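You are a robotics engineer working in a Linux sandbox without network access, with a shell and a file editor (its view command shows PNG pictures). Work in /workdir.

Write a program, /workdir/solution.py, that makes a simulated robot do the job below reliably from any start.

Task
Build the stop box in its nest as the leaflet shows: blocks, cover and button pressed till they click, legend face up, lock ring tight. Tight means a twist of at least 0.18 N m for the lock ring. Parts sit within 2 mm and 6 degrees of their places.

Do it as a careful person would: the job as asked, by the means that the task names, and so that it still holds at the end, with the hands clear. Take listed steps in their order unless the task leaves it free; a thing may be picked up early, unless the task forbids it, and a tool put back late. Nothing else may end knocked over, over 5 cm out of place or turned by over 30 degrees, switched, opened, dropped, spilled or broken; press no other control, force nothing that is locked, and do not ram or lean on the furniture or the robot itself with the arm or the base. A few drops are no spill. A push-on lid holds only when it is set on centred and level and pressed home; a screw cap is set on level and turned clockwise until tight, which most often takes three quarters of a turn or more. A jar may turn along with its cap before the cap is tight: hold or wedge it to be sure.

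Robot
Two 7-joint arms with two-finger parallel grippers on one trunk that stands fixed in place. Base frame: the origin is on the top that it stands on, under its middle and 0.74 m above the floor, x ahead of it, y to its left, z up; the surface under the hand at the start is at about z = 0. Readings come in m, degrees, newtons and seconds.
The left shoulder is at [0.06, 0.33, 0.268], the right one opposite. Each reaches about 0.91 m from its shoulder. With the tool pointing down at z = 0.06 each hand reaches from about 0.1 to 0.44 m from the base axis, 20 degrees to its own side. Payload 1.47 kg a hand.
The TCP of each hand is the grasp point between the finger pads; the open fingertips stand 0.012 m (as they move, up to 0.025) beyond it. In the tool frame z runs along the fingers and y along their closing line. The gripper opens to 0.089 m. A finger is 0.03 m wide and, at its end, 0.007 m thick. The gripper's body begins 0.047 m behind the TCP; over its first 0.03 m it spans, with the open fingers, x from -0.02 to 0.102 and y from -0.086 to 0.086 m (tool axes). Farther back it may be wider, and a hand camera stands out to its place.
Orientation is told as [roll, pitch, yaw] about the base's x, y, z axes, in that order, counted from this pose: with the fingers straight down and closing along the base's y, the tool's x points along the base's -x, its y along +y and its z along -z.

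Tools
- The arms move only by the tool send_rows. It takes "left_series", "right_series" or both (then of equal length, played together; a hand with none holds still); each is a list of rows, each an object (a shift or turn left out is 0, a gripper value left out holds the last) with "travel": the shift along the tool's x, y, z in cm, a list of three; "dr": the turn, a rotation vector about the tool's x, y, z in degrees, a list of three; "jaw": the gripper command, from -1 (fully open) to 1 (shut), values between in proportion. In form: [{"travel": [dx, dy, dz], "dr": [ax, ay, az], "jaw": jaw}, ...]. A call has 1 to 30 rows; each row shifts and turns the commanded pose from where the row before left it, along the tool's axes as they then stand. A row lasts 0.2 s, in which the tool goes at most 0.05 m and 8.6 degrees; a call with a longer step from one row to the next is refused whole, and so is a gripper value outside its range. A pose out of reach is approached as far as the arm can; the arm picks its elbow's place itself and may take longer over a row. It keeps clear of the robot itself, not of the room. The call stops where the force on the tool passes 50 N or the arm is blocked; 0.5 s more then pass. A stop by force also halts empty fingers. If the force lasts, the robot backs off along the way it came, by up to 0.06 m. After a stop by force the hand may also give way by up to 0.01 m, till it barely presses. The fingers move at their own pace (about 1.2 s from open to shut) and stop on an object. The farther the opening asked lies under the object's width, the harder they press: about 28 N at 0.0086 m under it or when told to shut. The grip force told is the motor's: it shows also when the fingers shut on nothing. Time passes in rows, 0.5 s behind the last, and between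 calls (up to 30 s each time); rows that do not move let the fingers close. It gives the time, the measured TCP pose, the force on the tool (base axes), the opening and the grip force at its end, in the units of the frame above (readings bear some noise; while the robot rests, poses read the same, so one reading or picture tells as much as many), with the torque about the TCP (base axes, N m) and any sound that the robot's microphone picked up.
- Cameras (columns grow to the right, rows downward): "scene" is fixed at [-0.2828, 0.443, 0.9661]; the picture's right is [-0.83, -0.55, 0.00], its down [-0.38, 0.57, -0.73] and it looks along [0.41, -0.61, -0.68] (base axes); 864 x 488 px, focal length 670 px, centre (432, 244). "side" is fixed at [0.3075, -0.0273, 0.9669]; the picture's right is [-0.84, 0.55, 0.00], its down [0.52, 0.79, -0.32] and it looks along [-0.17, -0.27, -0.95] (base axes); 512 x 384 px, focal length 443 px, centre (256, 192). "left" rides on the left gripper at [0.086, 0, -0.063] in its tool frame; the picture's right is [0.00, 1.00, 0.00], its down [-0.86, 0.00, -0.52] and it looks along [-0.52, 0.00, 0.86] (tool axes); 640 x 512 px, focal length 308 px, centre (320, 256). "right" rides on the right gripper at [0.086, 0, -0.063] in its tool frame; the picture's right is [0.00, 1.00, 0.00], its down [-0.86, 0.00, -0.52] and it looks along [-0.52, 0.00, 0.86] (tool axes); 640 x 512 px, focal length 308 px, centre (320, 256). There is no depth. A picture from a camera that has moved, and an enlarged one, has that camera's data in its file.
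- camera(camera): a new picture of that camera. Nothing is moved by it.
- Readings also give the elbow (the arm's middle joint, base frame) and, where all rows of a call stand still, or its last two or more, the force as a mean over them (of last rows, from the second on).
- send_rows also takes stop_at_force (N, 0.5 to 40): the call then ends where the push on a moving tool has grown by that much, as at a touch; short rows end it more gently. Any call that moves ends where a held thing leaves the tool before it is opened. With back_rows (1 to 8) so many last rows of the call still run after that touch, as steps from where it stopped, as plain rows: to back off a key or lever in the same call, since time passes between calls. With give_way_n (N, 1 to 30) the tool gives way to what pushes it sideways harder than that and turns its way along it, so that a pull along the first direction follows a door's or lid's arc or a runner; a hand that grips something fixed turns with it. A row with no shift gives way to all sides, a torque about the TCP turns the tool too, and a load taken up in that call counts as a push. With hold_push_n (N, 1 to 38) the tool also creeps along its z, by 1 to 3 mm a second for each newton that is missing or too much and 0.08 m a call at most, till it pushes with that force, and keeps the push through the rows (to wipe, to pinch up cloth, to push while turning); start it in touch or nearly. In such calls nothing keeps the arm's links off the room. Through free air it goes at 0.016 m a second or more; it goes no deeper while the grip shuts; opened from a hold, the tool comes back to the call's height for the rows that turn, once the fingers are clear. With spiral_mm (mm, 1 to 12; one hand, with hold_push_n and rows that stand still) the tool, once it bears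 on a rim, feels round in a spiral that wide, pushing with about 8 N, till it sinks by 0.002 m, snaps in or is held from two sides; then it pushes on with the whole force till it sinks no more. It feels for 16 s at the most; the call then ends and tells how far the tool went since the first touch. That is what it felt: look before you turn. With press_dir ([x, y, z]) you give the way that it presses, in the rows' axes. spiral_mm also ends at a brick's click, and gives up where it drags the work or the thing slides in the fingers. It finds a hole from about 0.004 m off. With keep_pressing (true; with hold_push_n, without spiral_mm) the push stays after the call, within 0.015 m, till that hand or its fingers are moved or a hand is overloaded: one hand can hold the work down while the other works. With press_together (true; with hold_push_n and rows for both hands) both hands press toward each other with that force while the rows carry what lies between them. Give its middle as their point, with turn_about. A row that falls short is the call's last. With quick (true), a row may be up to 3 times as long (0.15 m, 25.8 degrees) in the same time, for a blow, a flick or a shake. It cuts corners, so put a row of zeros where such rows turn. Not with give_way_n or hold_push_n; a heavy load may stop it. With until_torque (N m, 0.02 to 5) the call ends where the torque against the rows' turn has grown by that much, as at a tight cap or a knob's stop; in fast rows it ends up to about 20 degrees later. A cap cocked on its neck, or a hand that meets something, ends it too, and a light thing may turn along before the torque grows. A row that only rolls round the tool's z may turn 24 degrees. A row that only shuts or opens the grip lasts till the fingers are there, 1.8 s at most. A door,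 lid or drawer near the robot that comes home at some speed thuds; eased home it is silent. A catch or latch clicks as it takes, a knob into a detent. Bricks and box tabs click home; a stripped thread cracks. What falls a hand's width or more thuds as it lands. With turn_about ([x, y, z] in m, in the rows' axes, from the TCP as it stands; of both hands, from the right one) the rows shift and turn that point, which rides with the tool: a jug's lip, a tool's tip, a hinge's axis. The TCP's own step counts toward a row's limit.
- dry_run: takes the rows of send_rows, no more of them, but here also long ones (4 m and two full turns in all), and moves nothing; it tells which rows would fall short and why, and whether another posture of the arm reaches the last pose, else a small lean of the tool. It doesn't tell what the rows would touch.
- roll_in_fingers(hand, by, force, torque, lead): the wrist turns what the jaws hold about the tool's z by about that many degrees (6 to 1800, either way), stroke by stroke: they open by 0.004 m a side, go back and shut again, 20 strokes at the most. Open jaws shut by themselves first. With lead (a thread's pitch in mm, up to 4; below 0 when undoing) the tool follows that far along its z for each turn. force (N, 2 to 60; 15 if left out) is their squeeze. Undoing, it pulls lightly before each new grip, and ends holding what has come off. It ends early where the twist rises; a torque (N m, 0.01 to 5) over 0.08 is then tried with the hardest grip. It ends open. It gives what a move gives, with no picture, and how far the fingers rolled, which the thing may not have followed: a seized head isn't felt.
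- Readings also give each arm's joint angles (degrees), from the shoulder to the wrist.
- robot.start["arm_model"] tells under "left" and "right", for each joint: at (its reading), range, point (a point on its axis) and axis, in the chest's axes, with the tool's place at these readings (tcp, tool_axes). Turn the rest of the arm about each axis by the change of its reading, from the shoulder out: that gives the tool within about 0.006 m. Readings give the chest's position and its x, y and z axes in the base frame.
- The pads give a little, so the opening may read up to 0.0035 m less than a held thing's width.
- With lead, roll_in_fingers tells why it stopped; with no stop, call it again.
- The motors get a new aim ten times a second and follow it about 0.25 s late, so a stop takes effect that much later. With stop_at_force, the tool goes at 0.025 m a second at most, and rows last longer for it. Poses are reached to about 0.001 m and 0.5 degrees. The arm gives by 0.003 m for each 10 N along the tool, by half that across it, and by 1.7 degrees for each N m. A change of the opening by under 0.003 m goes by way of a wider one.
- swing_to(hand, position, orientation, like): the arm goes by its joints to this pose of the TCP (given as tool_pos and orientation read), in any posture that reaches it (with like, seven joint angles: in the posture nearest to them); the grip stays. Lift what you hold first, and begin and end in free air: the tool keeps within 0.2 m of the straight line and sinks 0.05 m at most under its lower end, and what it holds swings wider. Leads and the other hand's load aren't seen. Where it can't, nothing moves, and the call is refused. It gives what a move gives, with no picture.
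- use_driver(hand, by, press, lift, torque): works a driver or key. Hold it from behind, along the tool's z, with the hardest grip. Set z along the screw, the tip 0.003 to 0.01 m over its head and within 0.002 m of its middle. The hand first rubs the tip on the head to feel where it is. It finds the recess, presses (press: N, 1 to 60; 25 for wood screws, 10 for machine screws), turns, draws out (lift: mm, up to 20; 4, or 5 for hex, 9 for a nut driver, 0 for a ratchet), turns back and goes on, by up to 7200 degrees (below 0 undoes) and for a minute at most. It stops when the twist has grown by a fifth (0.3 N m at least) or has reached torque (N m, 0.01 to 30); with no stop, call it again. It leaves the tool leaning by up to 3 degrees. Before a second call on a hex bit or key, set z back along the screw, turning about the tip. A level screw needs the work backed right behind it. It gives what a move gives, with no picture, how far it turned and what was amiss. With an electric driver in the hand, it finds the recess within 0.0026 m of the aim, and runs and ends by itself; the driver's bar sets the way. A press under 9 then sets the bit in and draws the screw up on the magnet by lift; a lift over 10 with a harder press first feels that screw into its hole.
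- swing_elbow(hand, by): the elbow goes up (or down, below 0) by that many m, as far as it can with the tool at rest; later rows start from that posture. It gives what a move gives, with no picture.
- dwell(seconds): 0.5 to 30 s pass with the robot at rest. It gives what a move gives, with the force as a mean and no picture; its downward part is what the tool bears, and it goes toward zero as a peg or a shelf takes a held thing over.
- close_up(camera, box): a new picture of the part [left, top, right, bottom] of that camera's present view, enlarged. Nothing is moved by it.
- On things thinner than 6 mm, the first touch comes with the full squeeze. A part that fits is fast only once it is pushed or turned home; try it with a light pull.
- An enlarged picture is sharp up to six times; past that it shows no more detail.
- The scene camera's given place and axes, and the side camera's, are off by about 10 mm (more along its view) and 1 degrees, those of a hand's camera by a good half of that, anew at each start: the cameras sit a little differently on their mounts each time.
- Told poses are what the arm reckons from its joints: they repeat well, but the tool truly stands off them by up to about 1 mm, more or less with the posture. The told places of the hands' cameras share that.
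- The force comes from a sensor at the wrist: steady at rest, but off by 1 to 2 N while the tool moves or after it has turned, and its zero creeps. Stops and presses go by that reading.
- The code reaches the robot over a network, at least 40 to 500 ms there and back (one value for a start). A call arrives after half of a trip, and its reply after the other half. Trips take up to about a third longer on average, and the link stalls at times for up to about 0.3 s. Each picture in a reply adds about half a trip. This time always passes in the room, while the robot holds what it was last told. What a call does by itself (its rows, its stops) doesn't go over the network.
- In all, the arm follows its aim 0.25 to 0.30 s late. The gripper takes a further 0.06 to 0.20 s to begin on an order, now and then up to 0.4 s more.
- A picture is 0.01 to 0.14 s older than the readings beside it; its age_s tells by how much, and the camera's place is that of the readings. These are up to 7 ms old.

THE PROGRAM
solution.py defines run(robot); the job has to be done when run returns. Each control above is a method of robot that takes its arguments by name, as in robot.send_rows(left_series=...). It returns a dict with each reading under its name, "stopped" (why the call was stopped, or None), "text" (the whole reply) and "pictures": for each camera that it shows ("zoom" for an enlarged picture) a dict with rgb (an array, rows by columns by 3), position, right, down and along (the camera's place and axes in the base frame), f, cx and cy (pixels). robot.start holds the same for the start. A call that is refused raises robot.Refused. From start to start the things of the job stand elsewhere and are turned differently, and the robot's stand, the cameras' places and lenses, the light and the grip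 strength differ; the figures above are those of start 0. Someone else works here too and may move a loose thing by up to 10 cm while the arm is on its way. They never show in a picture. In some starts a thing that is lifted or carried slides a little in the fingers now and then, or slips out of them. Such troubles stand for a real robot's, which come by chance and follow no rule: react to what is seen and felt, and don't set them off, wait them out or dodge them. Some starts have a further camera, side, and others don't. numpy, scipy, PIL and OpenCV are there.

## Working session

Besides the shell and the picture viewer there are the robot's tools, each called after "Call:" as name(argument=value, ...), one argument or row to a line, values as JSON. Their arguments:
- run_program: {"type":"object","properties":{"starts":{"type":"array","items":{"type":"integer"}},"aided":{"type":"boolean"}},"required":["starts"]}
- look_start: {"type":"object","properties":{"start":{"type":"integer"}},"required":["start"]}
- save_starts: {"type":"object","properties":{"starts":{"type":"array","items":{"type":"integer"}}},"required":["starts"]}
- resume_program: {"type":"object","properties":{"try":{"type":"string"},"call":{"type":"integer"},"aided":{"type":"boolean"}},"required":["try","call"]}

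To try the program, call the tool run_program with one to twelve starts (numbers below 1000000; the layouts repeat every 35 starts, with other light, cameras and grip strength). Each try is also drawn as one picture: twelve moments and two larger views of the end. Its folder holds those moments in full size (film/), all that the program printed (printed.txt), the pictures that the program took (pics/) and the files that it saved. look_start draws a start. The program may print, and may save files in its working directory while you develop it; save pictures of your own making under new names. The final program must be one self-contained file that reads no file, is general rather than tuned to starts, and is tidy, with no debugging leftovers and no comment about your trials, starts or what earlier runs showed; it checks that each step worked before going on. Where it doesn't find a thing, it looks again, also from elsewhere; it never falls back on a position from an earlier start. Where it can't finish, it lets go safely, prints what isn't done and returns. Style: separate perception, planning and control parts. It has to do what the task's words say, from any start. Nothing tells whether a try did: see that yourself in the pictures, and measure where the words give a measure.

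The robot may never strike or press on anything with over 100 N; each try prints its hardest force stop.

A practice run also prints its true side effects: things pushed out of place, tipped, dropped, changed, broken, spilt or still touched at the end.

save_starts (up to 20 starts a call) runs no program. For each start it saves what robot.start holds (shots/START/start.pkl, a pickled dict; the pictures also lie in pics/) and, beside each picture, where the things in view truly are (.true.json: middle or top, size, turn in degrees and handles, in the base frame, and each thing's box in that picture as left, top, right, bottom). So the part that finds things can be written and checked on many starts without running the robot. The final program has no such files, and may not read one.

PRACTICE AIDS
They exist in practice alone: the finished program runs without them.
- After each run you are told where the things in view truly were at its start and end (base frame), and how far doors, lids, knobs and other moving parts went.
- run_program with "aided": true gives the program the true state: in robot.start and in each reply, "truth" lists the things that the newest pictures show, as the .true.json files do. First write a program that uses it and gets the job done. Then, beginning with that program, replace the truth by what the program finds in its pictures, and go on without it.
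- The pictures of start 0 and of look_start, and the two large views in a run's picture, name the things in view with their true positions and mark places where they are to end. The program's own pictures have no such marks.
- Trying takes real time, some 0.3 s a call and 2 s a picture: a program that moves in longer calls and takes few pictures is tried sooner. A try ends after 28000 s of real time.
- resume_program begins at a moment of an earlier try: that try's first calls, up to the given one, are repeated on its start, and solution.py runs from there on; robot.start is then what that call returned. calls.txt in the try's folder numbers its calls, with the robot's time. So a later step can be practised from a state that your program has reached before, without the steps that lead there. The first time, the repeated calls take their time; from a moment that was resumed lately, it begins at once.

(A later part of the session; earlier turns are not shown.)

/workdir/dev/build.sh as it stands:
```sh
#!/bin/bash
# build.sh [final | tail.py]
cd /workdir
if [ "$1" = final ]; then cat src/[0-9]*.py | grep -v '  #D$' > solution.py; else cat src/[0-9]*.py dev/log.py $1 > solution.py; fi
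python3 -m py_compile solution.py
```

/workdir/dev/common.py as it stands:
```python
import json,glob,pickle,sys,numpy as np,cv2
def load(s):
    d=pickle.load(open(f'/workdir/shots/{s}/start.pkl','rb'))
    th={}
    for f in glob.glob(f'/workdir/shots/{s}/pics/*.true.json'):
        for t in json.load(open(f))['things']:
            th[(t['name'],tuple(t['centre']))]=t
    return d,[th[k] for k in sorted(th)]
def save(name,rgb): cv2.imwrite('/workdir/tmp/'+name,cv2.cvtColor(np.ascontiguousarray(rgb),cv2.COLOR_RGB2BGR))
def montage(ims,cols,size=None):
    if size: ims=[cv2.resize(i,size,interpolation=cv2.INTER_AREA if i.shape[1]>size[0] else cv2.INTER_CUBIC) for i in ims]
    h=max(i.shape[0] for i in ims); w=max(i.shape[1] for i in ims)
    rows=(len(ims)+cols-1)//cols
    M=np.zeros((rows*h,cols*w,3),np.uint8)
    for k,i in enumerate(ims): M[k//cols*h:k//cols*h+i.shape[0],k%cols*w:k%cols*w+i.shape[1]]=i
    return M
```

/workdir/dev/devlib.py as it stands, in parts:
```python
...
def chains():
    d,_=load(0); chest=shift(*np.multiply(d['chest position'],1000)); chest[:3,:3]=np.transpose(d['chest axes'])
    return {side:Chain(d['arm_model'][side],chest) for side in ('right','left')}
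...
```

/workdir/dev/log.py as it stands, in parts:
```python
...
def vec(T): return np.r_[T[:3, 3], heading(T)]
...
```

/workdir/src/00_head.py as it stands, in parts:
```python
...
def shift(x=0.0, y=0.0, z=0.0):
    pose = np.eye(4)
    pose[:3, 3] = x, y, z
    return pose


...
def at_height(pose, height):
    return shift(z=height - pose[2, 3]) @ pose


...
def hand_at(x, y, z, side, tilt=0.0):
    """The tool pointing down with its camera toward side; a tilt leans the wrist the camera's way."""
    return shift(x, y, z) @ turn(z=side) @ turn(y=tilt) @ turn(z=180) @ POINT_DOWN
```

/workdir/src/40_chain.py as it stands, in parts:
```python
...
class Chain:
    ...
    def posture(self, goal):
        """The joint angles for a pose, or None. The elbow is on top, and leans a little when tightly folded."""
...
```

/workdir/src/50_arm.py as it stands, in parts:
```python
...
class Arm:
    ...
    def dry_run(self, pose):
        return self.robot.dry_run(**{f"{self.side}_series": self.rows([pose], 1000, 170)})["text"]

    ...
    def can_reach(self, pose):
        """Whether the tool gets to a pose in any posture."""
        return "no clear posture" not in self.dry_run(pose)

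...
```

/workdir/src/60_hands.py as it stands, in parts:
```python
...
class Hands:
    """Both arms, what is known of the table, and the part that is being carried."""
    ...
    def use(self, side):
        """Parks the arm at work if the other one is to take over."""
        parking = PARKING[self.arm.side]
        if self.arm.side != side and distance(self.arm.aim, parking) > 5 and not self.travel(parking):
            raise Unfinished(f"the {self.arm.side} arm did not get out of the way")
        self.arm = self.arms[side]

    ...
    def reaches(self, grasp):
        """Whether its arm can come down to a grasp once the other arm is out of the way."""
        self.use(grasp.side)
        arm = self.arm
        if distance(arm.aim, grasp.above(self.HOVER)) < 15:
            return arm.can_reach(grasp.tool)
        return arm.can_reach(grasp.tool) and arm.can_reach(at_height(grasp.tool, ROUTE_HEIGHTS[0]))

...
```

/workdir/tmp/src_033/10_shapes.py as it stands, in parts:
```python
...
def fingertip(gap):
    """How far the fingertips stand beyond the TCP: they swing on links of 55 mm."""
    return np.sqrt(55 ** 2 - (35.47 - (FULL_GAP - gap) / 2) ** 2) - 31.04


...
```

Call:
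run_program(
  starts=[107,122,141,143,146,150,153,155,158,160,163,172],
  aided=true,
)

```text
start 107: the program ran to its end; ended at 822 s after 545 calls; force stops 0; side effects: none; picture: runs/040_start107/film.png
truly, at the start (base frame, m): cable gland middle [0.334, -0.232, 0.01], turned 176.0 degrees; legend plate middle [0.358, -0.06, 0.018], turned -90.0 degrees; stop box cover middle [0.197, -0.491, 0.031], turned 127.0 degrees; lock ring middle [0.301, -0.574, 0.005], turned -81.0 degrees; mushroom button middle [0.489, -0.424, 0.014], turned -3.0 degrees; red contact block middle [0.473, -0.076, 0.022], turned 5.0 degrees; green contact block middle [0.322, -0.166, 0.022], turned 168.0 degrees; red contact block middle [0.461, -0.244, 0.022], turned -67.0 degrees; leaflet middle [0.629, -0.338, 0.133], turned -88.0 degrees; safety goggles middle [0.518, -0.88, 0.257], turned -80.0 degrees; worn brake disc middle [0.283, 0.09, 0.008], turned -80.0 degrees; stop box base middle [0.333, -0.365, 0.021], turned -90.0 degrees; joint cover middle [0.323, 0.225, 0.083], turned -90.0 degrees
truly, at the end (base frame, m): cable gland middle [0.333, -0.41, 0.025], turned -90.0 degrees; legend plate middle [0.333, -0.365, 0.064], turned -90.0 degrees; stop box cover middle [0.333, -0.365, 0.06], turned -180.0 degrees; lock ring middle [0.333, -0.365, 0.07], turned -163.0 degrees; mushroom button middle [0.333, -0.365, 0.093], turned -92.0 degrees; red contact block middle [0.333, -0.381, 0.032], turned -90.0 degrees; green contact block middle [0.333, -0.365, 0.032], turned -90.0 degrees; red contact block middle [0.333, -0.349, 0.032], turned -90.0 degrees; stop box base middle [0.333, -0.365, 0.021], turned -90.0 degrees; leaflet middle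 [0.629, -0.338, 0.133], turned -88.0 degrees; joint cover middle [0.323, 0.225, 0.083], turned -90.0 degrees
Trying again: the red block slipped out of the fingers.
Trying again: the red block slipped out of the fingers.

start 122: the program ran to its end; ended at 600 s after 480 calls; force stops 0; side effects: none; picture: runs/040_start122/film.png
truly, at the start (base frame, m): cable gland middle [0.279, -0.037, 0.01], turned 146.0 degrees; legend plate middle [0.358, -0.06, 0.018], turned -90.0 degrees; stop box cover middle [0.182, -0.293, 0.031], turned -154.0 degrees; lock ring middle [0.339, -0.481, 0.005], turned 67.0 degrees; mushroom button middle [0.251, -0.478, 0.014], turned -111.0 degrees; red contact block middle [0.225, -0.389, 0.022], turned 16.0 degrees; green contact block middle [0.369, -0.243, 0.022], turned -170.0 degrees; red contact block middle [0.45, 0.024, 0.022], turned 156.0 degrees; leaflet middle [0.594, -0.324, 0.133], turned -99.0 degrees; worn brake disc middle [0.283, 0.09, 0.008], turned -80.0 degrees; joint cover middle [0.323, 0.225, 0.083], turned -90.0 degrees; stop box base middle [0.333, -0.365, 0.021], turned -90.0 degrees
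truly, at the end (base frame, m): cable gland middle [0.333, -0.41, 0.025], turned -91.0 degrees; legend plate middle [0.333, -0.365, 0.064], turned -91.0 degrees; stop box cover middle [0.333, -0.365, 0.06], turned 179.0 degrees; lock ring middle [0.333, -0.365, 0.07], turned 104.0 degrees; mushroom button middle [0.333, -0.365, 0.093], turned -66.0 degrees; red contact block middle [0.333, -0.381, 0.032], turned -91.0 degrees; green contact block middle [0.333, -0.365, 0.032], turned 90.0 degrees; red contact block middle [0.333, -0.349, 0.032], turned 90.0 degrees; stop box base middle [0.333, -0.365, 0.021], turned -91.0 degrees; leaflet middle [0.594, -0.324, 0.133], turned -99.0 degrees; joint cover middle [0.323, 0.225, 0.083], turned -90.0 degrees

start 141: the program ran to its end; ended at 627 s after 490 calls; force stops 0; side effects: none; picture: runs/040_start141/film.png
truly, at the start (base frame, m): cable gland middle [0.394, -0.199, 0.01], turned 141.0 degrees; legend plate middle [0.358, -0.06, 0.018], turned -90.0 degrees; stop box cover middle [0.512, -0.597, 0.031], turned 149.0 degrees; lock ring middle [0.379, -0.465, 0.005], turned 45.0 degrees; mushroom button middle [0.315, -0.474, 0.014], turned -68.0 degrees; red contact block middle [0.16, 0.024, 0.022], turned 80.0 degrees; green contact block middle [0.203, -0.336, 0.022], turned -154.0 degrees; red contact block middle [0.288, -0.219, 0.022], turned 52.0 degrees; leaflet middle [0.562, -0.284, 0.133], turned -80.0 degrees; stop box base middle [0.333, -0.365, 0.021], turned -90.0 degrees; worn brake disc middle [0.283, 0.09, 0.008], turned -80.0 degrees; joint cover middle [0.323, 0.225, 0.083], turned -90.0 degrees; safety goggles middle [0.518, -0.88, 0.257], turned -80.0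 degrees
truly, at the end (base frame, m): cable gland middle [0.333, -0.41, 0.025], turned -91.0 degrees; legend plate middle [0.333, -0.365, 0.064], turned -91.0 degrees; stop box cover middle [0.333, -0.365, 0.06], turned 89.0 degrees; lock ring middle [0.333, -0.365, 0.07], turned -7.0 degrees; mushroom button middle [0.333, -0.365, 0.093], turned 7.0 degrees; red contact block middle [0.333, -0.381, 0.032], turned -91.0 degrees; green contact block middle [0.333, -0.365, 0.032], turned 89.0 degrees; red contact block middle [0.333, -0.349, 0.032], turned -90.0 degrees; stop box base middle [0.333, -0.365, 0.021], turned -91.0 degrees; leaflet middle [0.562, -0.284, 0.133], turned -80.0 degrees; joint cover middle [0.323, 0.225, 0.083], turned -90.0 degrees

start 143: the program ran to its end; ended at 580 s after 464 calls; force stops 0; side effects: none; picture: runs/040_start143/film.png
truly, at the start (base frame, m): cable gland middle [0.406, 0.225, 0.01], turned -121.0 degrees; legend plate middle [0.308, 0.19, 0.018], turned -90.0 degrees; stop box cover middle [0.288, -0.302, 0.031], turned -66.0 degrees; lock ring middle [0.315, -0.003, 0.005], turned -58.0 degrees; mushroom button middle [0.154, -0.127, 0.014], turned 129.0 degrees; red contact block middle [0.416, -0.138, 0.022], turned -142.0 degrees; green contact block middle [0.19, 0.045, 0.022], turned 174.0 degrees; red contact block middle [0.252, 0.154, 0.022], turned -20.0 degrees; leaflet middle [0.559, -0.116, 0.133], turned -91.0 degrees; stop box base middle [0.283, -0.115, 0.021], turned -90.0 degrees; worn brake disc middle [0.233, 0.34, 0.008], turned -80.0 degrees
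truly, at the end (base frame, m): cable gland middle [0.282, -0.159, 0.025], turned -90.0 degrees; legend plate middle [0.282, -0.115, 0.064], turned -92.0 degrees; stop box cover middle [0.283, -0.115, 0.06], turned -91.0 degrees; lock ring middle [0.283, -0.115, 0.07], turned -65.0 degrees; mushroom button middle [0.283, -0.114, 0.093], turned 110.0 degrees; red contact block middle [0.283, -0.099, 0.032], turned -90.0 degrees; green contact block middle [0.283, -0.115, 0.032], turned 90.0 degrees; red contact block middle [0.283, -0.131, 0.032], turned 89.0 degrees; stop box base middle [0.283, -0.115, 0.021], turned -90.0 degrees; joint cover middle [0.273, 0.475, 0.083], turned -90.0 degrees; leaflet middle [0.559, -0.116, 0.133], turned -91.0 degrees; leaflet middle [0.572, 0.545, 0.133], turned -90.0 degrees; worn brake disc middle [0.233, 0.34, 0.008], turned -80.0 degrees
truly, parts that move: top tool cabinet drawer slides from 0 (shut) to 375 (open) mm: 0 at the start, 0 to 0 on the way, 0 at the end

start 146: the program ran to its end; ended at 665 s after 567 calls; force stops 0; side effects: none; picture: runs/040_start146/film.png
truly, at the start (base frame, m): cable gland middle [0.3, -0.476, 0.01], turned -141.0 degrees; legend plate middle [0.358, -0.06, 0.018], turned -90.0 degrees; stop box cover middle [0.416, -0.531, 0.031], turned 177.0 degrees; lock ring middle [0.443, -0.367, 0.005], turned 49.0 degrees; mushroom button middle [0.203, -0.612, 0.014], turned 114.0 degrees; red contact block middle [0.413, -0.2, 0.022], turned 102.0 degrees; green contact block middle [0.187, -0.25, 0.022], turned 130.0 degrees; red contact block middle [0.255, -0.28, 0.022], turned -97.0 degrees; stop box base middle [0.333, -0.365, 0.021], turned -90.0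 degrees; safety goggles middle [0.518, -0.88, 0.257], turned -80.0 degrees; leaflet middle [0.625, -0.328, 0.133], turned -91.0 degrees; worn brake disc middle [0.283, 0.09, 0.008], turned -80.0 degrees; joint cover middle [0.323, 0.225, 0.083], turned -90.0 degrees
truly, at the end (base frame, m): cable gland middle [0.333, -0.409, 0.025], turned -90.0 degrees; legend plate middle [0.333, -0.364, 0.064], turned -92.0 degrees; stop box cover middle [0.333, -0.365, 0.06], turned 90.0 degrees; lock ring middle [0.333, -0.365, 0.07], turned 172.0 degrees; mushroom button middle [0.333, -0.365, 0.093], turned 70.0 degrees; red contact block middle [0.333, -0.349, 0.032], turned -90.0 degrees; green contact block middle [0.333, -0.365, 0.032], turned 90.0 degrees; red contact block middle [0.333, -0.381, 0.032], turned 90.0 degrees; stop box base middle [0.333, -0.365, 0.021], turned -90.0 degrees; leaflet middle [0.625, -0.328, 0.133], turned -91.0 degrees; joint cover middle [0.323, 0.225, 0.083], turned -90.0 degrees
Trying again: the red block slipped out of the fingers.

start 150: the program ran to its end; ended at 614 s after 490 calls; force stops 0; side effects: none; picture: runs/040_start150/film.png
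truly, at the start (base frame, m): cable gland middle [0.395, -0.113, 0.01], turned -129.0 degrees; legend plate middle [0.308, 0.19, 0.018], turned -90.0 degrees; stop box cover middle [0.289, -0.247, 0.031], turned -128.0 degrees; lock ring middle [0.297, -0.001, 0.005], turned 176.0 degrees; mushroom button middle [0.137, -0.207, 0.014], turned 74.0 degrees; red contact block middle [0.137, -0.096, 0.022], turned -23.0 degrees; green contact block middle [0.416, -0.178, 0.022], turned 110.0 degrees; red contact block middle [0.179, 0.087, 0.022], turned 163.0 degrees; leaflet middle [0.577, -0.056, 0.133], turned -91.0 degrees; safety goggles middle [0.468, -0.63, 0.257], turned -80.0 degrees; stop box base middle [0.283, -0.115, 0.021], turned -90.0 degrees; top tool cabinet drawer middle [0.366, -0.78, 0.123], slid to 0.0 (shut 0.0, open 0.375)
truly, at the end (base frame, m): cable gland middle [0.283, -0.16, 0.025], turned -91.0 degrees; legend plate middle [0.283, -0.115, 0.064], turned -90.0 degrees; stop box cover middle [0.283, -0.115, 0.06], turned 179.0 degrees; lock ring middle [0.283, -0.115, 0.07], turned 153.0 degrees; mushroom button middle [0.283, -0.115, 0.093], turned 57.0 degrees; red contact block middle [0.283, -0.131, 0.032], turned -91.0 degrees; green contact block middle [0.283, -0.115, 0.032], turned -91.0 degrees; red contact block middle [0.283, -0.099, 0.032], turned 90.0 degrees; stop box base middle [0.283, -0.115, 0.021], turned -91.0 degrees; leaflet middle [0.577, -0.056, 0.133], turned -91.0 degrees; leaflet middle [0.572, 0.545, 0.133], turned -90.0 degrees; worn brake disc middle [0.233, 0.34, 0.008], turned -80.0 degrees
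truly, parts that move: top tool cabinet drawer slides from 0 (shut) to 375 (open) mm: 0 at the start, 0 to 0 on the way, 0 at the end

start 153: the program ran to its end; ended at 722 s after 488 calls; force stops 0; side effects: none; picture: runs/040_start153/film.png
truly, at the start (base frame, m): cable gland middle [0.415, -0.449, 0.01], turned 143.0 degrees; legend plate middle [0.358, -0.06, 0.018], turned -90.0 degrees; stop box cover middle [0.216, -0.34, 0.031], turned 14.0 degrees; lock ring middle [0.322, -0.581, 0.005], turned -43.0 degrees; mushroom button middle [0.194, -0.578, 0.014], turned -103.0 degrees; red contact block middle [0.171, -0.247, 0.022], turned -128.0 degrees; green contact block middle [0.401, -0.164, 0.022], turned 54.0 degrees; red contact block middle [0.369, -0.257, 0.022], turned 50.0 degrees; leaflet middle [0.601, -0.32, 0.133], turned -87.0 degrees; worn brake disc middle [0.283, 0.09, 0.008], turned -80.0 degrees; joint cover middle [0.323, 0.225, 0.083], turned -90.0 degrees; stop box base middle [0.333, -0.365, 0.021], turned -90.0 degrees; leaflet middle [0.622, 0.295, 0.133], turned -90.0 degrees; safety goggles middle [0.518, -0.88, 0.257], turned -80.0 degrees
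truly, at the end (base frame, m): cable gland middle [0.333, -0.41, 0.025], turned -90.0 degrees; legend plate middle [0.333, -0.365, 0.064], turned -91.0 degrees; stop box cover middle [0.333, -0.365, 0.06], turned 0.0 degrees; lock ring middle [0.333, -0.365, 0.07], turned -126.0 degrees; mushroom button middle [0.333, -0.365, 0.093], turned -178.0 degrees; green contact block middle [0.333, -0.365, 0.032], turned -91.0 degrees; red contact block middle [0.333, -0.349, 0.032], turned -90.0 degrees; stop box base middle [0.333, -0.365, 0.021], turned -90.0 degrees; leaflet middle [0.601, -0.32, 0.133], turned -87.0 degrees; joint cover middle [0.323, 0.225, 0.083], turned -90.0 degrees
Trying again: the cover slipped out of the fingers.

start 155: the program ran to its end; ended at 480 s after 410 calls; force stops 0; side effects: none; picture: runs/040_start155/film.png
truly, at the start (base frame, m): cable gland middle [0.309, -0.196, 0.01], turned 89.0 degrees; legend plate middle [0.308, 0.19, 0.018], turned -90.0 degrees; stop box cover middle [0.291, -0.301, 0.031], turned 26.0 degrees; lock ring middle [0.393, -0.151, 0.005], turned -153.0 degrees; mushroom button middle [0.225, 0.033, 0.014], turned -46.0 degrees; red contact block middle [0.204, 0.138, 0.022], turned 72.0 degrees; green contact block middle [0.373, -0.057, 0.022], turned -167.0 degrees; red contact block middle [0.277, 0.271, 0.022], turned -37.0 degrees; safety goggles middle [0.468, -0.63, 0.257], turned -80.0 degrees; leaflet middle [0.567, -0.142, 0.133], turned -92.0 degrees; top tool cabinet drawer middle [0.366, -0.78, 0.123], slid to 0.0 (shut 0.0, open 0.375); stop box base middle [0.283, -0.115, 0.021], turned -90.0 degrees; second tool cabinet drawer middle [0.366, -0.78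, 0.015], slid to 0.0 (shut 0.0, open 0.375)
truly, at the end (base frame, m): cable gland middle [0.282, -0.16, 0.025], turned -91.0 degrees; legend plate middle [0.283, -0.115, 0.064], turned -93.0 degrees; stop box cover middle [0.283, -0.115, 0.06], turned -1.0 degrees; lock ring middle [0.283, -0.115, 0.07], turned 110.0 degrees; mushroom button middle [0.283, -0.115, 0.093], turned -59.0 degrees; red contact block middle [0.283, -0.131, 0.032], turned -90.0 degrees; green contact block middle [0.283, -0.115, 0.032], turned -90.0 degrees; red contact block middle [0.283, -0.099, 0.032], turned 89.0 degrees; stop box base middle [0.283, -0.115, 0.021], turned -91.0 degrees; joint cover middle [0.273, 0.475, 0.083], turned -90.0 degrees; leaflet middle [0.567, -0.142, 0.133], turned -92.0 degrees; leaflet middle [0.572, 0.545, 0.133], turned -90.0 degrees; worn brake disc middle [0.233, 0.34, 0.008], turned -80.0 degrees
truly, parts that move: top tool cabinet drawer slides from 0 (shut) to 375 (open) mm: 0 at the start, 0 to 0 on the way, 0 at the end; second tool cabinet drawer slides from 0 (shut) to 375 (open) mm: 0 at the start, 0 to 0 on the way, 0 at the end

start 158: the program ran to its end; ended at 641 s after 519 calls; force stops 0; side effects: none; picture: runs/040_start158/film.png
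truly, at the start (base frame, m): cable gland middle [0.205, -0.295, 0.01], turned 9.0 degrees; legend plate middle [0.358, -0.06, 0.018], turned -90.0 degrees; stop box cover middle [0.335, -0.228, 0.031], turned -144.0 degrees; lock ring middle [0.206, -0.371, 0.005], turned 134.0 degrees; mushroom button middle [0.463, -0.231, 0.014], turned 23.0 degrees; red contact block middle [0.477, -0.145, 0.022], turned -29.0 degrees; green contact block middle [0.516, 0.023, 0.022], turned 73.0 degrees; red contact block middle [0.197, -0.24, 0.022], turned 22.0 degrees; stop box base middle [0.333, -0.365, 0.021], turned -90.0 degrees; leaflet middle [0.623, -0.289, 0.133], turned -90.0 degrees; worn brake disc middle [0.283, 0.09, 0.008], turned -80.0 degrees; joint cover middle [0.323, 0.225, 0.083], turned -90.0 degrees; safety goggles middle [0.518, -0.88, 0.257], turned -80.0 degrees
truly, at the end (base frame, m): cable gland middle [0.333, -0.41, 0.025], turned -90.0 degrees; legend plate middle [0.333, -0.365, 0.064], turned -91.0 degrees; stop box cover middle [0.333, -0.365, 0.06], turned 180.0 degrees; lock ring middle [0.333, -0.365, 0.07], turned 171.0 degrees; mushroom button middle [0.333, -0.365, 0.093], turned -157.0 degrees; red contact block middle [0.333, -0.349, 0.032], turned 90.0 degrees; green contact block middle [0.333, -0.365, 0.032], turned 89.0 degrees; red contact block middle [0.333, -0.381, 0.032], turned -91.0 degrees; stop box base middle [0.333, -0.365, 0.021], turned -90.0 degrees; leaflet middle [0.623, -0.289, 0.133], turned -90.0 degrees; joint cover middle [0.323, 0.225, 0.083], turned -90.0 degrees

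start 160: the program ran to its end; ended at 671 s after 456 calls; force stops 0; side effects: none; picture: runs/040_start160/film.png
truly, at the start (base frame, m): cable gland middle [0.174, -0.375, 0.01], turned -138.0 degrees; legend plate middle [0.358, -0.06, 0.018], turned -90.0 degrees; stop box cover middle [0.292, -0.483, 0.031], turned -103.0 degrees; lock ring middle [0.325, -0.227, 0.005], turned -4.0 degrees; mushroom button middle [0.453, -0.465, 0.014], turned 139.0 degrees; red contact block middle [0.233, -0.324, 0.022], turned 83.0 degrees; green contact block middle [0.202, -0.228, 0.022], turned -171.0 degrees; red contact block middle [0.433, -0.251, 0.022], turned 74.0 degrees; worn brake disc middle [0.283, 0.09, 0.008], turned -80.0 degrees; joint cover middle [0.323, 0.225, 0.083], turned -90.0 degrees; leaflet middle [0.598, -0.373, 0.133], turned -89.0 degrees; stop box base middle [0.333, -0.365, 0.021], turned -90.0 degrees; safety goggles middle [0.518, -0.88, 0.257], turned -80.0 degrees; leaflet middle [0.622, 0.295, 0.133], turned -90.0 degrees
truly, at the end (base frame, m): cable gland middle [0.333, -0.41, 0.025], turned -91.0 degrees; legend plate middle [0.333, -0.365, 0.064], turned -91.0 degrees; stop box cover middle [0.333, -0.365, 0.06], turned -1.0 degrees; lock ring middle [0.333, -0.365, 0.07], turned -43.0 degrees; mushroom button middle [0.333, -0.365, 0.093], turned -56.0 degrees; red contact block middle [0.333, -0.381, 0.032], turned -91.0 degrees; green contact block middle [0.333, -0.365, 0.032], turned 90.0 degrees; red contact block middle [0.333, -0.349, 0.032], turned 89.0 degrees; stop box base middle [0.333, -0.365, 0.021], turned -91.0 degrees; leaflet middle [0.598, -0.373, 0.133], turned -89.0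 degrees; joint cover middle [0.323, 0.225, 0.083], turned -90.0 degrees

start 163: the program ran to its end; ended at 202 s after 206 calls; force stops 0; side effects: none; picture: runs/040_start163/film.png
truly, at the start (base frame, m): cable gland middle [0.452, -0.072, 0.01], turned -66.0 degrees; legend plate middle [0.358, -0.06, 0.018], turned -90.0 degrees; stop box cover middle [0.2, -0.164, 0.031], turned 109.0 degrees; lock ring middle [0.239, -0.477, 0.005], turned 179.0 degrees; mushroom button middle [0.365, -0.246, 0.014], turned 75.0 degrees; red contact block middle [0.381, -0.468, 0.022], turned -107.0 degrees; green contact block middle [0.294, -0.23, 0.022], turned 162.0 degrees; red contact block middle [0.108, -0.019, 0.022], turned -9.0 degrees; leaflet middle [0.538, -0.37, 0.133], turned -94.0 degrees; stop box base middle [0.333, -0.365, 0.021], turned -90.0 degrees; worn brake disc middle [0.283, 0.09, 0.008], turned -80.0 degrees; joint cover middle [0.323, 0.225, 0.083], turned -90.0 degrees
truly, at the end (base frame, m): cable gland middle [0.452, -0.072, 0.01], turned -66.0 degrees; legend plate middle [0.358, -0.06, 0.018], turned -90.0 degrees; stop box cover middle [0.2, -0.164, 0.031], turned 109.0 degrees; lock ring middle [0.239, -0.477, 0.005], turned 179.0 degrees; mushroom button middle [0.365, -0.246, 0.014], turned 75.0 degrees; red contact block middle [0.169, -0.312, 0.006], turned 130.0 degrees; green contact block middle [0.333, -0.365, 0.032], turned 90.0 degrees; red contact block middle [0.333, -0.349, 0.032], turned -90.0 degrees; stop box base middle [0.333, -0.365, 0.021], turned -90.0 degrees; leaflet middle [0.538, -0.37, 0.133], turned -94.0 degrees; joint cover middle [0.323, 0.225, 0.083], turned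 -90.0 degrees; safety goggles middle [0.518, -0.88, 0.257], turned -80.0 degrees
Trying again: the red block slipped out of the fingers.
Stopped: the red block is out of reach. Not done: red block, gland, cover, legend, ring, button.

start 172: the program ran to its end; ended at 518 s after 433 calls; force stops 0; side effects: none; picture: runs/040_start172/film.png
truly, at the start (base frame, m): cable gland middle [0.196, -0.306, 0.01], turned -58.0 degrees; legend plate middle [0.358, -0.06, 0.018], turned -90.0 degrees; stop box cover middle [0.233, -0.51, 0.031], turned 2.0 degrees; lock ring middle [0.266, -0.153, 0.005], turned 84.0 degrees; mushroom button middle [0.342, -0.254, 0.014], turned -108.0 degrees; red contact block middle [0.264, -0.055, 0.022], turned -65.0 degrees; green contact block middle [0.351, -0.12, 0.022], turned 45.0 degrees; red contact block middle [0.437, -0.392, 0.022], turned 29.0 degrees; stop box base middle [0.333, -0.365, 0.021], turned -90.0 degrees; leaflet middle [0.568, -0.201, 0.133], turned -90.0 degrees; worn brake disc middle [0.283, 0.09, 0.008], turned -80.0 degrees; joint cover middle [0.323, 0.225, 0.083], turned -90.0 degrees; safety goggles middle [0.518, -0.88, 0.257], turned -80.0 degrees
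truly, at the end (base frame, m): cable gland middle [0.332, -0.41, 0.025], turned -91.0 degrees; legend plate middle [0.333, -0.365, 0.064], turned -91.0 degrees; stop box cover middle [0.333, -0.365, 0.06], turned 89.0 degrees; lock ring middle [0.333, -0.365, 0.07], turned 32.0 degrees; mushroom button middle [0.333, -0.365, 0.093], turned -108.0 degrees; red contact block middle [0.333, -0.349, 0.032], turned 90.0 degrees; green contact block middle [0.333, -0.365, 0.032], turned -91.0 degrees; red contact block middle [0.333, -0.381, 0.032], turned 90.0 degrees; stop box base middle [0.333, -0.365, 0.021], turned -91.0 degrees; leaflet middle [0.568, -0.201, 0.133], turned -90.0 degrees; joint cover middle [0.323, 0.225, 0.083], turned -90.0 degrees
```

```bash
cd /workdir; sed -n '/^SLIPPED/,$p' runs/040_start163/log.txt | grep -v "^   option\|^   marks\|^view" | cut -c1-220 | tail -32; echo; grep "^STEP\|^truth red\|^truth green\|^MISHAP\|heard" runs/040_start153/log.txt | cut -c1-150; tail -12 runs/040_start163/calls.txt | cut -c1-250
```

```text
MISHAP the red block slipped out of the fingers
LEAD red block [ 320.5  -528.06   15.  ]
    158.9 r send_ 1 [ 310.  -510.   149.8  -60.1] F [0.  0.3 0. ] tz -0.03 gap 88.4 0.1 J [-45 -10 176  63]
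    160.9 r swing 0 [ 331.6 -521.8  150.1 -150.2] F [ 0.9 -0.4  0.4] tz -0.04 gap 88.4 0.1 J [-18   0 148 124]
    162.0 r send_ 2 [ 331.6 -521.6  104.4 -150.1] F [ 1.  -0.1  0.2] tz -0.03 gap 88.4 0.0 J [-12   1 151 126]
    163.7 r send_ 2 [ 331.5 -521.8  150.3 -150. ] F [ 1.3 -0.3  0.8] tz -0.04 gap 88.4 0.1 J [-18   0 148 124]
    166.8 r swing 0 [ 308.2 -431.9  149.9  -29.9] F [ 0.5  0.  -0.6] tz -0.02 gap 88.4 0.1 J [-44  -4 169  12]
    168.1 r swing 0 [ 310.1 -522.1  150.   -30.1] F [ 0.4  0.1 -0.5] tz -0.02 gap 88.4 0.1 J [-31  -1 161  -9]
    169.2 r send_ 2 [ 309.5 -521.7  104.   -30.1] F [ 0.5  0.2 -0.4] tz -0.02 gap 88.4 0.0 J [-24  -1 165  -9]
    170.6 r send_ 2 [ 309.4 -521.7  149.9  -30.1] F [ 0.3  0.1 -0.6] tz -0.02 gap 88.4 0.1 J [-31  -1 161  -8]
    173.9 r swing 0 [ 321.2 -540.8  149.9   90.1] F [ 0.8 -0.1 -0.2] tz 0.0 gap 88.4 0.0 J [ -16   -2  146 -136]
    175.1 r send_ 2 [ 321.  -540.5  104.2   90.1] F [ 0.9 -0.3 -0.2] tz 0.01 gap 88.4 0.1 J [ -10   -3  149 -137]
locate red block 0.06 flat 0.00 [ 320.22 -528.26  126.04] lean 179.0 180.0
    177.9 r send_ 2 [ 321.4 -540.5  150.3   90.1] F [ 0.8 -0.2 -0.2] tz 0.01 gap 88.4 0.1 J [ -16   -3  146 -136]
    181.2 r swing 0 [ 297.1 -513.8  213.2  -30. ] F [ 0.4  0.1 -0.7] tz -0.03 gap 88.4 0.0 J [-41   0 156  -9]
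    183.7 r swing 0 [ 321.2 -384.5  323.4   90.1] F [ 0.8  0.2 -0.9] tz -0.06 gap 88.4 0.0 J [-43   0 140 -77]
    186.1 r swing 0 [ 340.2 -520.4  379.7  -20.3] F [ 0.5  0.  -0.8] tz -0.03 gap 88.4 0.0 J [-26   1 117 -14]
LEAD red block [ 158.74 -306.      3.  ]
    188.2 r swing 0 [ 207.1 -389.6  211.1  -60.1] F [ 1.5 -0.3 -1.3] tz 0.06 gap 88.4 0.0 J [-44   0 155  22]
    190.3 r swing 0 [ 256.4 -305.5  211.6   -0.2] F [ 1.   0.1 -1.5] tz -0.01 gap 88.4 0.2 J [-32   0 147   4]
    192.2 r swing 0 [ 207.5 -221.6  211.4   60.2] F [ 0.9  0.2 -1.4] tz -0.07 gap 88.4 0.0 J [-37  -1 151 -14]
locate red block 1.80 flat 1.41 [ 168.33 -310.82    7.59] lean 90.2 90.0
truth red block err [-0.67  1.18  1.59] yaw -57.0 tilt 90 lean 90.2 [0.0, 0.012]
thing red block [ 154.92 -293.39    7.67 -106.96] 0
thing gland [450.07 -78.77   0.    96.  ] 0.72
thing cover [ 196.85 -166.52    0.     18.  ] 0.88
thing legend [356.87 -61.2   16.   -89.86] 0.87
thing ring [ 238.95 -474.82   -0.      0.  ] 0.62
thing button [ 362.9  -246.97    0.      0.  ] 0.9
    198.3 r swing 0 [ 290.5 -522.8  380.   -40. ] F [ 0.8  0.1 -0.8] tz -0.02 gap 88.4 0.1 J [-33  -1 122   1]
    201.9 l send_ 1 [290.  523.2 379.8  40. ] F [-1.7 -2.2  0.5] tz 0.01 gap 88.8 0.1 J [-33  -1 122   1]
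real time 216

STEP red block
truth red block err [ 0.79  0.39 -0.  ] yaw -0.1 tilt 0 lean 0.0 [0.0, 0.044]
truth red block err [ 0.19 -1.49 -0.13] yaw -0.1 tilt 0 lean 0.2 [0.055, 0.1]
    99.5 r send_ 24 [ 332.9 -356.9   67.2  -90.1] F [-0.1 -0.2 -0.6] tz 0.0 gap 34.0 24.3 J [-20   2 168  83] heard: snap stopped in row 24 (right han
truth red block err [0.22 0.48 0.  ] yaw 0.1 tilt 0 lean 0.0 [0.01, 0.054]
STEP green block
truth green block err [ 0.38  0.19 -0.  ] yaw 0.1 tilt 0 lean 0.0 [0.0, 0.044]
truth green block err [ 0.94 -0.52  0.46] yaw 0.2 tilt 0 lean 0.2 [0.058, 0.102]
    146.0 r send_ 26 [ 333.4 -372.3   64.9  -90.4] F [-0.2 -0.8 -1.2] tz 0.02 gap 34.0 24.2 J [-19   2 167  81] heard: snap stopped in row 26 (right h
truth green block err [0.26 0.28 0.  ] yaw 0.1 tilt 0 lean 0.0 [0.01, 0.054]
STEP red block
truth red block err [-0.3   0.84  0.  ] yaw 0.4 tilt 0 lean 0.0 [0.0, 0.044]
truth red block err [-0.07 -0.43 -0.  ] yaw -0.1 tilt 0 lean 0.0 [0.0, 0.044]
truth red block err [ 0.44  0.57 -0.  ] yaw 0.2 tilt 0 lean 0.0 [0.0, 0.044]
truth red block err [ 0.32 -0.9   0.51] yaw 0.1 tilt 0 lean 0.2 [0.055, 0.099]
    250.5 r send_ 24 [ 333.1 -388.5   67.1  -90.4] F [ 0.1  0.1 -1.3] tz 0.0 gap 34.0 24.2 J [-19   2 167  78] heard: snap stopped in row 24 (right ha
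truth red block err [0.3  0.08 0.  ] yaw 0.1 tilt 0 lean 0.0 [0.01, 0.054]
STEP gland
STEP cover
MISHAP the cover slipped out of the fingers
    432.6 r send_ 24 [ 333.8 -365.4   61.7   -0.2] F [ 0.   0.  -1.6] tz 0.0 gap 68.0 22.8 J [-18  -1 167  -8] heard: snap stopped in row 24 (right ha
STEP legend
STEP ring
STEP button
    715.8 r send_ 18 [ 333.6 -364.4  131.8   -7.2] F [-0.3  0.3  0.7] tz 0.0 gap 0.0 19.4 J [-32   2 163  -1] heard: snap stopped in row 8 (right hand
195 199.9 s dry_run
196 200.0 s dry_run
197 200.1 s dry_run
198 200.3 s dry_run
199 200.4 s dry_run
200 200.5 s dry_run
201 200.6 s dry_run
202 200.7 s dry_run
203 200.8 s dry_run
204 200.9 s dry_run
205 201.0 s dry_run
206 201.9 s send_rows
```

```bash
cd /workdir; grep -n "" runs/040_start163/calls.txt | sed -n '140,198p' | awk '{printf "%s %s %s | ", $1,$2,$4}'; echo; cat dev/t_oracle.py | head -40; cat > /tmp/tail.py <<'EOF'
def run(robot):
    hands = Hands(robot)
    P = np.array([169., -312, 0])
    for side in ("right", "left"):
        hands.use(side); arm = hands.arm
        print(side, vec(arm.pose))
        why = Counter()
        for tilt in (45, 31, 15, 0, -15, -30, -45, -62):
            line = ""
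            for head in range(0, 360, 15):
                tool = hand_at(*P[:2], 3, head, tilt) @ shift(z=-fingertip(34))
                text = arm.dry_run(tool)
                ok = "no clear posture" not in text
                mine = arm.chain.reaches(tool)
                line += {(1, 1): "#", (1, 0): "o", (0, 1): "x", (0, 0): "."}[ok, bool(mine)]
                why[re.sub(r"[-\d.]+", "N", text)[:260]] += 1
            print("%4d" % tilt, line)
        for w, n in why.most_common(4): print(n, w)
EOF
dev/build.sh /tmp/tail.py
```

```text
140:140 162.1 close_up | 141:141 162.3 dry_run | 142:142 163.7 send_rows | 143:143 166.8 swing_to | 144:144 168.1 swing_to | 145:145 168.1 dry_run | 146:146 169.2 send_rows | 147:147 169.3 close_up | 148:148 169.4 dry_run | 149:149 170.6 send_rows | 150:150 173.9 swing_to | 151:151 174.0 dry_run | 152:152 175.1 send_rows | 153:153 175.2 close_up | 154:154 176.7 dry_run | 155:155 177.9 send_rows | 156:156 181.2 swing_to | 157:157 181.3 camera | 158:158 181.5 dry_run | 159:159 183.7 swing_to | 160:160 183.8 camera | 161:161 184.0 dry_run | 162:162 186.1 swing_to | 163:163 186.2 camera | 164:164 186.6 dry_run | 165:165 188.2 swing_to | 166:166 188.3 close_up | 167:167 188.4 dry_run | 168:168 190.3 swing_to | 169:169 190.4 close_up | 170:170 190.5 dry_run | 171:171 192.2 swing_to | 172:172 192.3 close_up | 173:173 193.8 dry_run | 174:174 193.9 dry_run | 175:175 194.1 dry_run | 176:176 194.2 dry_run | 177:177 194.5 dry_run | 178:178 194.6 dry_run | 179:179 194.7 dry_run | 180:180 194.9 dry_run | 181:181 195.8 dry_run | 182:182 198.3 swing_to | 183:183 198.4 dry_run | 184:184 198.5 dry_run | 185:185 198.7 dry_run | 186:186 198.8 dry_run | 187:187 198.9 dry_run | 188:188 199.0 dry_run | 189:189 199.2 dry_run | 190:190 199.3 dry_run | 191:191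 199.5 dry_run | 192:192 199.6 dry_run | 193:193 199.7 dry_run | 194:194 199.8 dry_run | 195:195 199.9 dry_run | 196:196 200.0 dry_run | 197:197 200.1 dry_run | 198:198 200.3 dry_run | 


def run(robot):
    try: _oracle(robot)
    except Exception: note(traceback.format_exc()); raise

def _oracle(robot):
    hands = Hands(robot); hands.start()
    names = ["red block", "green block", "red block", "gland", "cover", "legend", "ring", "button"]
    nest = hands.survey([KINDS[n] for n in names]); P = hands.planner
    feet = [c.foot for c in P.chains.values()] + [np.zeros(2)]
    things = sorted(P.loose, key=lambda t: min(apart(t.middle, f) for f in feet))[:2]
    for thing, count in zip(things, (26, 8)):
        for i in range(count):
            g = P.grasp(thing)
            if g is None: break
            P.failed.append(g); P.failed.append(g)
            arm = hands.arms[g.side]
            try: hands.use(g.side)
            except Unfinished: note("cannot switch"); continue
            hands.travel(hand_at(330, -250 if g.side == "right" else 250, 300, 0), g.opening)
            texts = []
            for pose in (g.tool, g.above(55), at_height(g.tool, 150)):
                t0 = time.time()
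                r = robot.dry_run(**{f"{g.side}_series": arm.rows([pose], 1000, 170)})
                texts.append("%.1fs %s" % (time.time() - t0, r["text"].replace("\n", " | ")[:330]))
            there = hands.travel(g.above(55), g.opening)
            ok = there and arm.can_follow(g.tool)
            note("ORACLE", thing.kind.name, g.side, vec(g.tool), "tilt %.0f" % (180 - lean(g.tool)), g.width, "there", there, "ok", ok)
            for t in texts: note("   O>", t)
    hands.withdraw()
```

Call:
resume_program(
  try="040_start163",
  call=172,
)

```text
start 163: the program ran to its end; ended at 236 s after 387 calls; force stops 0; side effects: none; picture: runs/041_start163/film.png
truly, at the start (base frame, m): cable gland middle [0.452, -0.072, 0.01], turned -66.0 degrees; legend plate middle [0.358, -0.06, 0.018], turned -90.0 degrees; stop box cover middle [0.2, -0.164, 0.031], turned 109.0 degrees; lock ring middle [0.239, -0.477, 0.005], turned 179.0 degrees; mushroom button middle [0.365, -0.246, 0.014], turned 75.0 degrees; red contact block middle [0.381, -0.468, 0.022], turned -107.0 degrees; green contact block middle [0.294, -0.23, 0.022], turned 162.0 degrees; red contact block middle [0.108, -0.019, 0.022], turned -9.0 degrees; leaflet middle [0.538, -0.37, 0.133], turned -94.0 degrees; stop box base middle [0.333, -0.365, 0.021], turned -90.0 degrees; worn brake disc middle [0.283, 0.09, 0.008], turned -80.0 degrees; joint cover middle [0.323, 0.225, 0.083], turned -90.0 degrees
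truly, at the end (base frame, m): cable gland middle [0.452, -0.072, 0.01], turned -66.0 degrees; legend plate middle [0.358, -0.06, 0.018], turned -90.0 degrees; stop box cover middle [0.2, -0.164, 0.031], turned 109.0 degrees; lock ring middle [0.239, -0.477, 0.005], turned 179.0 degrees; mushroom button middle [0.365, -0.246, 0.014], turned 75.0 degrees; red contact block middle [0.169, -0.312, 0.006], turned 130.0 degrees; green contact block middle [0.333, -0.365, 0.032], turned 90.0 degrees; red contact block middle [0.333, -0.349, 0.032], turned -90.0 degrees; stop box base middle [0.333, -0.365, 0.021], turned -90.0 degrees; leaflet middle [0.538, -0.37, 0.133], turned -94.0 degrees; joint cover middle [0.323, 0.225, 0.083], turned -90.0 degrees; safety goggles middle [0.518, -0.88, 0.257], turned -80.0 degrees
right [ 207.3 -221.6  211.4   60.2]
  45 #####xxx..........xxx###
  31 ####xx..............xx##
  15 oooo...................o
   0 ........................
 -15 ........................
 -30 ........xx#x...#xx......
 -45 ......xxxooooooooxxx....
 -62 .........ooooooooo......
82 right hand would fall short: row N (row N: the arm would meet the robot's body; short by N m and N degrees; no clear posture reaches the last pose from here)
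34 right hand would fall short: row N (row N: joint N, N at its end (N is at the shoulder); short by N m and N degrees; no clear posture reaches the last pose from here)
30 every row is in reach
20 right hand would fall short: row N (row N: the arm would meet the robot's body; short by N m and N degrees; no clear posture reaches the last pose from here; it does with the tool turned by [N, N, N] degrees about the base axes)
left [290.1 523.1 379.7  40. ]
  45 #####x..x...............
  31 ####xxx.xx.............o
  15 ####xxx.xxxx...xx....xx#
   0 xxxxxxx.xxxxxxxxxxxxxxxx
 -15 ...xx....xxxxxxxxxxxxxxx
 -30 ............xxxxxxxxxx..
 -45 ............#####xx.x...
 -62 .............#####x.x...
83 left hand would fall short: row N (row N: the arm would meet the other arm; short by N m and N degrees; no clear posture reaches the last pose from here)
41 left hand would fall short: row N (row N: the arm would meet the robot's body; short by N m and N degrees; no clear posture reaches the last pose from here)
18 every row is in reach
16 left hand would fall short: row N (row N: the arm would meet the robot's body; short by N m and N degrees; no clear posture reaches the last pose from here; it does with the tool turned by [N, N, N] degrees about the base axes)
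```

```bash
cd /workdir/dev; cat > z4.py <<'EOF'
from devlib import *
C=chains()['right']; print(C.limits.T)
L=C.limits.copy()
for tilt,head in ((-45,120),(-45,135),(-45,150),(-45,180),(-45,210),(-45,240),(-62,135),(-62,180),(15,0),(15,30),(-30,135),(-30,180)):
    tool=hand_at(169,-312,3,head,tilt)@shift(z=-fingertip(34))
    C.limits=L.copy(); a=C.posture(tool),C.posture(at_height(tool,150)),C.posture(shift(20)@tool)
    C.limits[6]=(-400,400); b=C.posture(tool),C.posture(at_height(tool,150))
    f=lambda x: None if x is None else np.round(x).astype(int).tolist()
    print(tilt,head,[x is not None for x in a],f(b[0]),f(b[1]))
EOF
PYTHONPATH=.:$PYTHONPATH python3 z4.py
```

```text
[[-172. -113. -172.    0. -172.  -92. -172.]
 [ 172.  115.  172.  178.  172.  175.  172.]]
-45 120 [False, True, True] [-29, -1, -3, 168, 23, 57, -172] [-36, -32, 0, 164, 17, 91, -162]
-45 135 [False, True, False] [-23, 1, 0, 165, 18, 58, -174] [-26, -27, 0, 160, 14, 91, -166]
-45 150 [False, True, False] [-14, 3, 0, 162, 13, 60, -175] [-16, -24, 0, 158, 10, 91, -170]
-45 180 [False, False, False] [4, 5, 0, 159, 3, 61, -179] [3, -20, 0, 155, 2, 91, -178]
-45 210 [False, False, False] [22, 4, 0, 160, -7, 61, 177] [22, -21, 0, 155, -5, 91, 175]
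-45 240 [False, True, False] [39, 2, 0, 164, -17, 59, 174] [42, -26, 0, 160, -13, 91, 167]
-62 135 [False, True, False] [-27, 21, 0, 151, 17, 70, -177] [-29, -7, 0, 151, 14, 96, -171]
-62 180 [False, False, False] [3, 24, 0, 144, 3, 74, -179] [3, -1, 0, 145, 3, 98, -178]
15 0 [False, True, False] None [14, -65, -8, 173, -4, 87, 12]
15 30 [False, True, False] None [25, -66, -8, 173, -9, 88, -5]
-30 135 [True, True, True] [-7, -20, -12, 177, 12, 50, -163] [-17, -48, -3, 168, 10, 88, -157]
-30 180 [False, False, False] [11, -14, -7, 172, 1, 51, -176] [4, -40, 0, 164, 2, 87, -176]
```

```bash
cd /workdir; cat > /tmp/tail.py <<'EOF'
def run(robot):
    hands = Hands(robot)
    for side in ("right", "left"):
        hands.use(side); arm = hands.arm
        for r, b in ((92, 0), (76, 0), (90, 60), (90, -70)):
            P = np.array([60 + r * np.cos(np.radians(b)), -330 + r * np.sin(np.radians(b))])
            print(side, r, b)
            for tilt in (31, 15, -30, -45, -62):
                line = ""
                for head in range(0, 360, 20):
                    tool = hand_at(*P, 3, head + b, tilt) @ shift(z=-fingertip(34))
                    ok = arm.can_reach(tool)
                    mine = arm.chain.reaches(tool)
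                    line += {(1, 1): "#", (1, 0): "o", (0, 1): "x", (0, 0): "."}[ok, bool(mine)]
                print("%4d" % tilt, line, end="  ")
            print()
EOF
dev/build.sh /tmp/tail.py
```

```text
(no output)
```

Call:
resume_program(
  try="040_start163",
  call=172,
)

```text
start 163: the program ran to its end; ended at 269 s after 723 calls; force stops 0; side effects: none; picture: runs/042_start163/film.png
truly, at the start (base frame, m): cable gland middle [0.452, -0.072, 0.01], turned -66.0 degrees; legend plate middle [0.358, -0.06, 0.018], turned -90.0 degrees; stop box cover middle [0.2, -0.164, 0.031], turned 109.0 degrees; lock ring middle [0.239, -0.477, 0.005], turned 179.0 degrees; mushroom button middle [0.365, -0.246, 0.014], turned 75.0 degrees; red contact block middle [0.381, -0.468, 0.022], turned -107.0 degrees; green contact block middle [0.294, -0.23, 0.022], turned 162.0 degrees; red contact block middle [0.108, -0.019, 0.022], turned -9.0 degrees; leaflet middle [0.538, -0.37, 0.133], turned -94.0 degrees; stop box base middle [0.333, -0.365, 0.021], turned -90.0 degrees; worn brake disc middle [0.283, 0.09, 0.008], turned -80.0 degrees; joint cover middle [0.323, 0.225, 0.083], turned -90.0 degrees
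truly, at the end (base frame, m): cable gland middle [0.452, -0.072, 0.01], turned -66.0 degrees; legend plate middle [0.358, -0.06, 0.018], turned -90.0 degrees; stop box cover middle [0.2, -0.164, 0.031], turned 109.0 degrees; lock ring middle [0.239, -0.477, 0.005], turned 179.0 degrees; mushroom button middle [0.365, -0.246, 0.014], turned 75.0 degrees; red contact block middle [0.169, -0.312, 0.006], turned 130.0 degrees; green contact block middle [0.333, -0.365, 0.032], turned 90.0 degrees; red contact block middle [0.333, -0.349, 0.032], turned -90.0 degrees; stop box base middle [0.333, -0.365, 0.021], turned -90.0 degrees; leaflet middle [0.538, -0.37, 0.133], turned -94.0 degrees; joint cover middle [0.323, 0.225, 0.083], turned -90.0 degrees; safety goggles middle [0.518, -0.88, 0.257], turned -80.0 degrees
right 92 0
  31 ##xx...........xx#    15 ..................   -30 ......xxx...x.....   -45 ....xx..ooo..xx...   -62 .......ooooo......  
right 76 0
  31 #xx.............xx    15 ..................   -30 .......x..........   -45 ....x.............   -62 .......ooooo......  
right 90 60
  31 ###x...........xx#    15 ..................   -30 .......xx...x.....   -45 ....xx..oooo.xx...   -62 .......ooooo......  
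right 90 -70
  31 ##xx...........x##    15 ..................   -30 .......xx...x.....   -45 ....xx.oooo...x...   -62 ......oooooo......  
left 92 0
  31 ##xxx.x...........    15 xxxxx.x..........x   -30 .........xxxxxxx..   -45 .........o#xxx.x..   -62 ..........##xxx...  
left 76 0
  31 #xxxxxx...........    15 xxxxx............x   -30 .........xxxxxx...   -45 .........xxxx..x..   -62 ..........##xx....  
left 90 60
  31 #oo..........xxxx#    15 xx.........xxxxxxx   -30 ....xxxxxx........   -45 .....xxx##oo......   -62 ......x####.......  
left 90 -70
  31 .....xx...........    15 .....xx...........   -30 ..............xx..   -45 ..............xx..   -62 ..............xxx.
```

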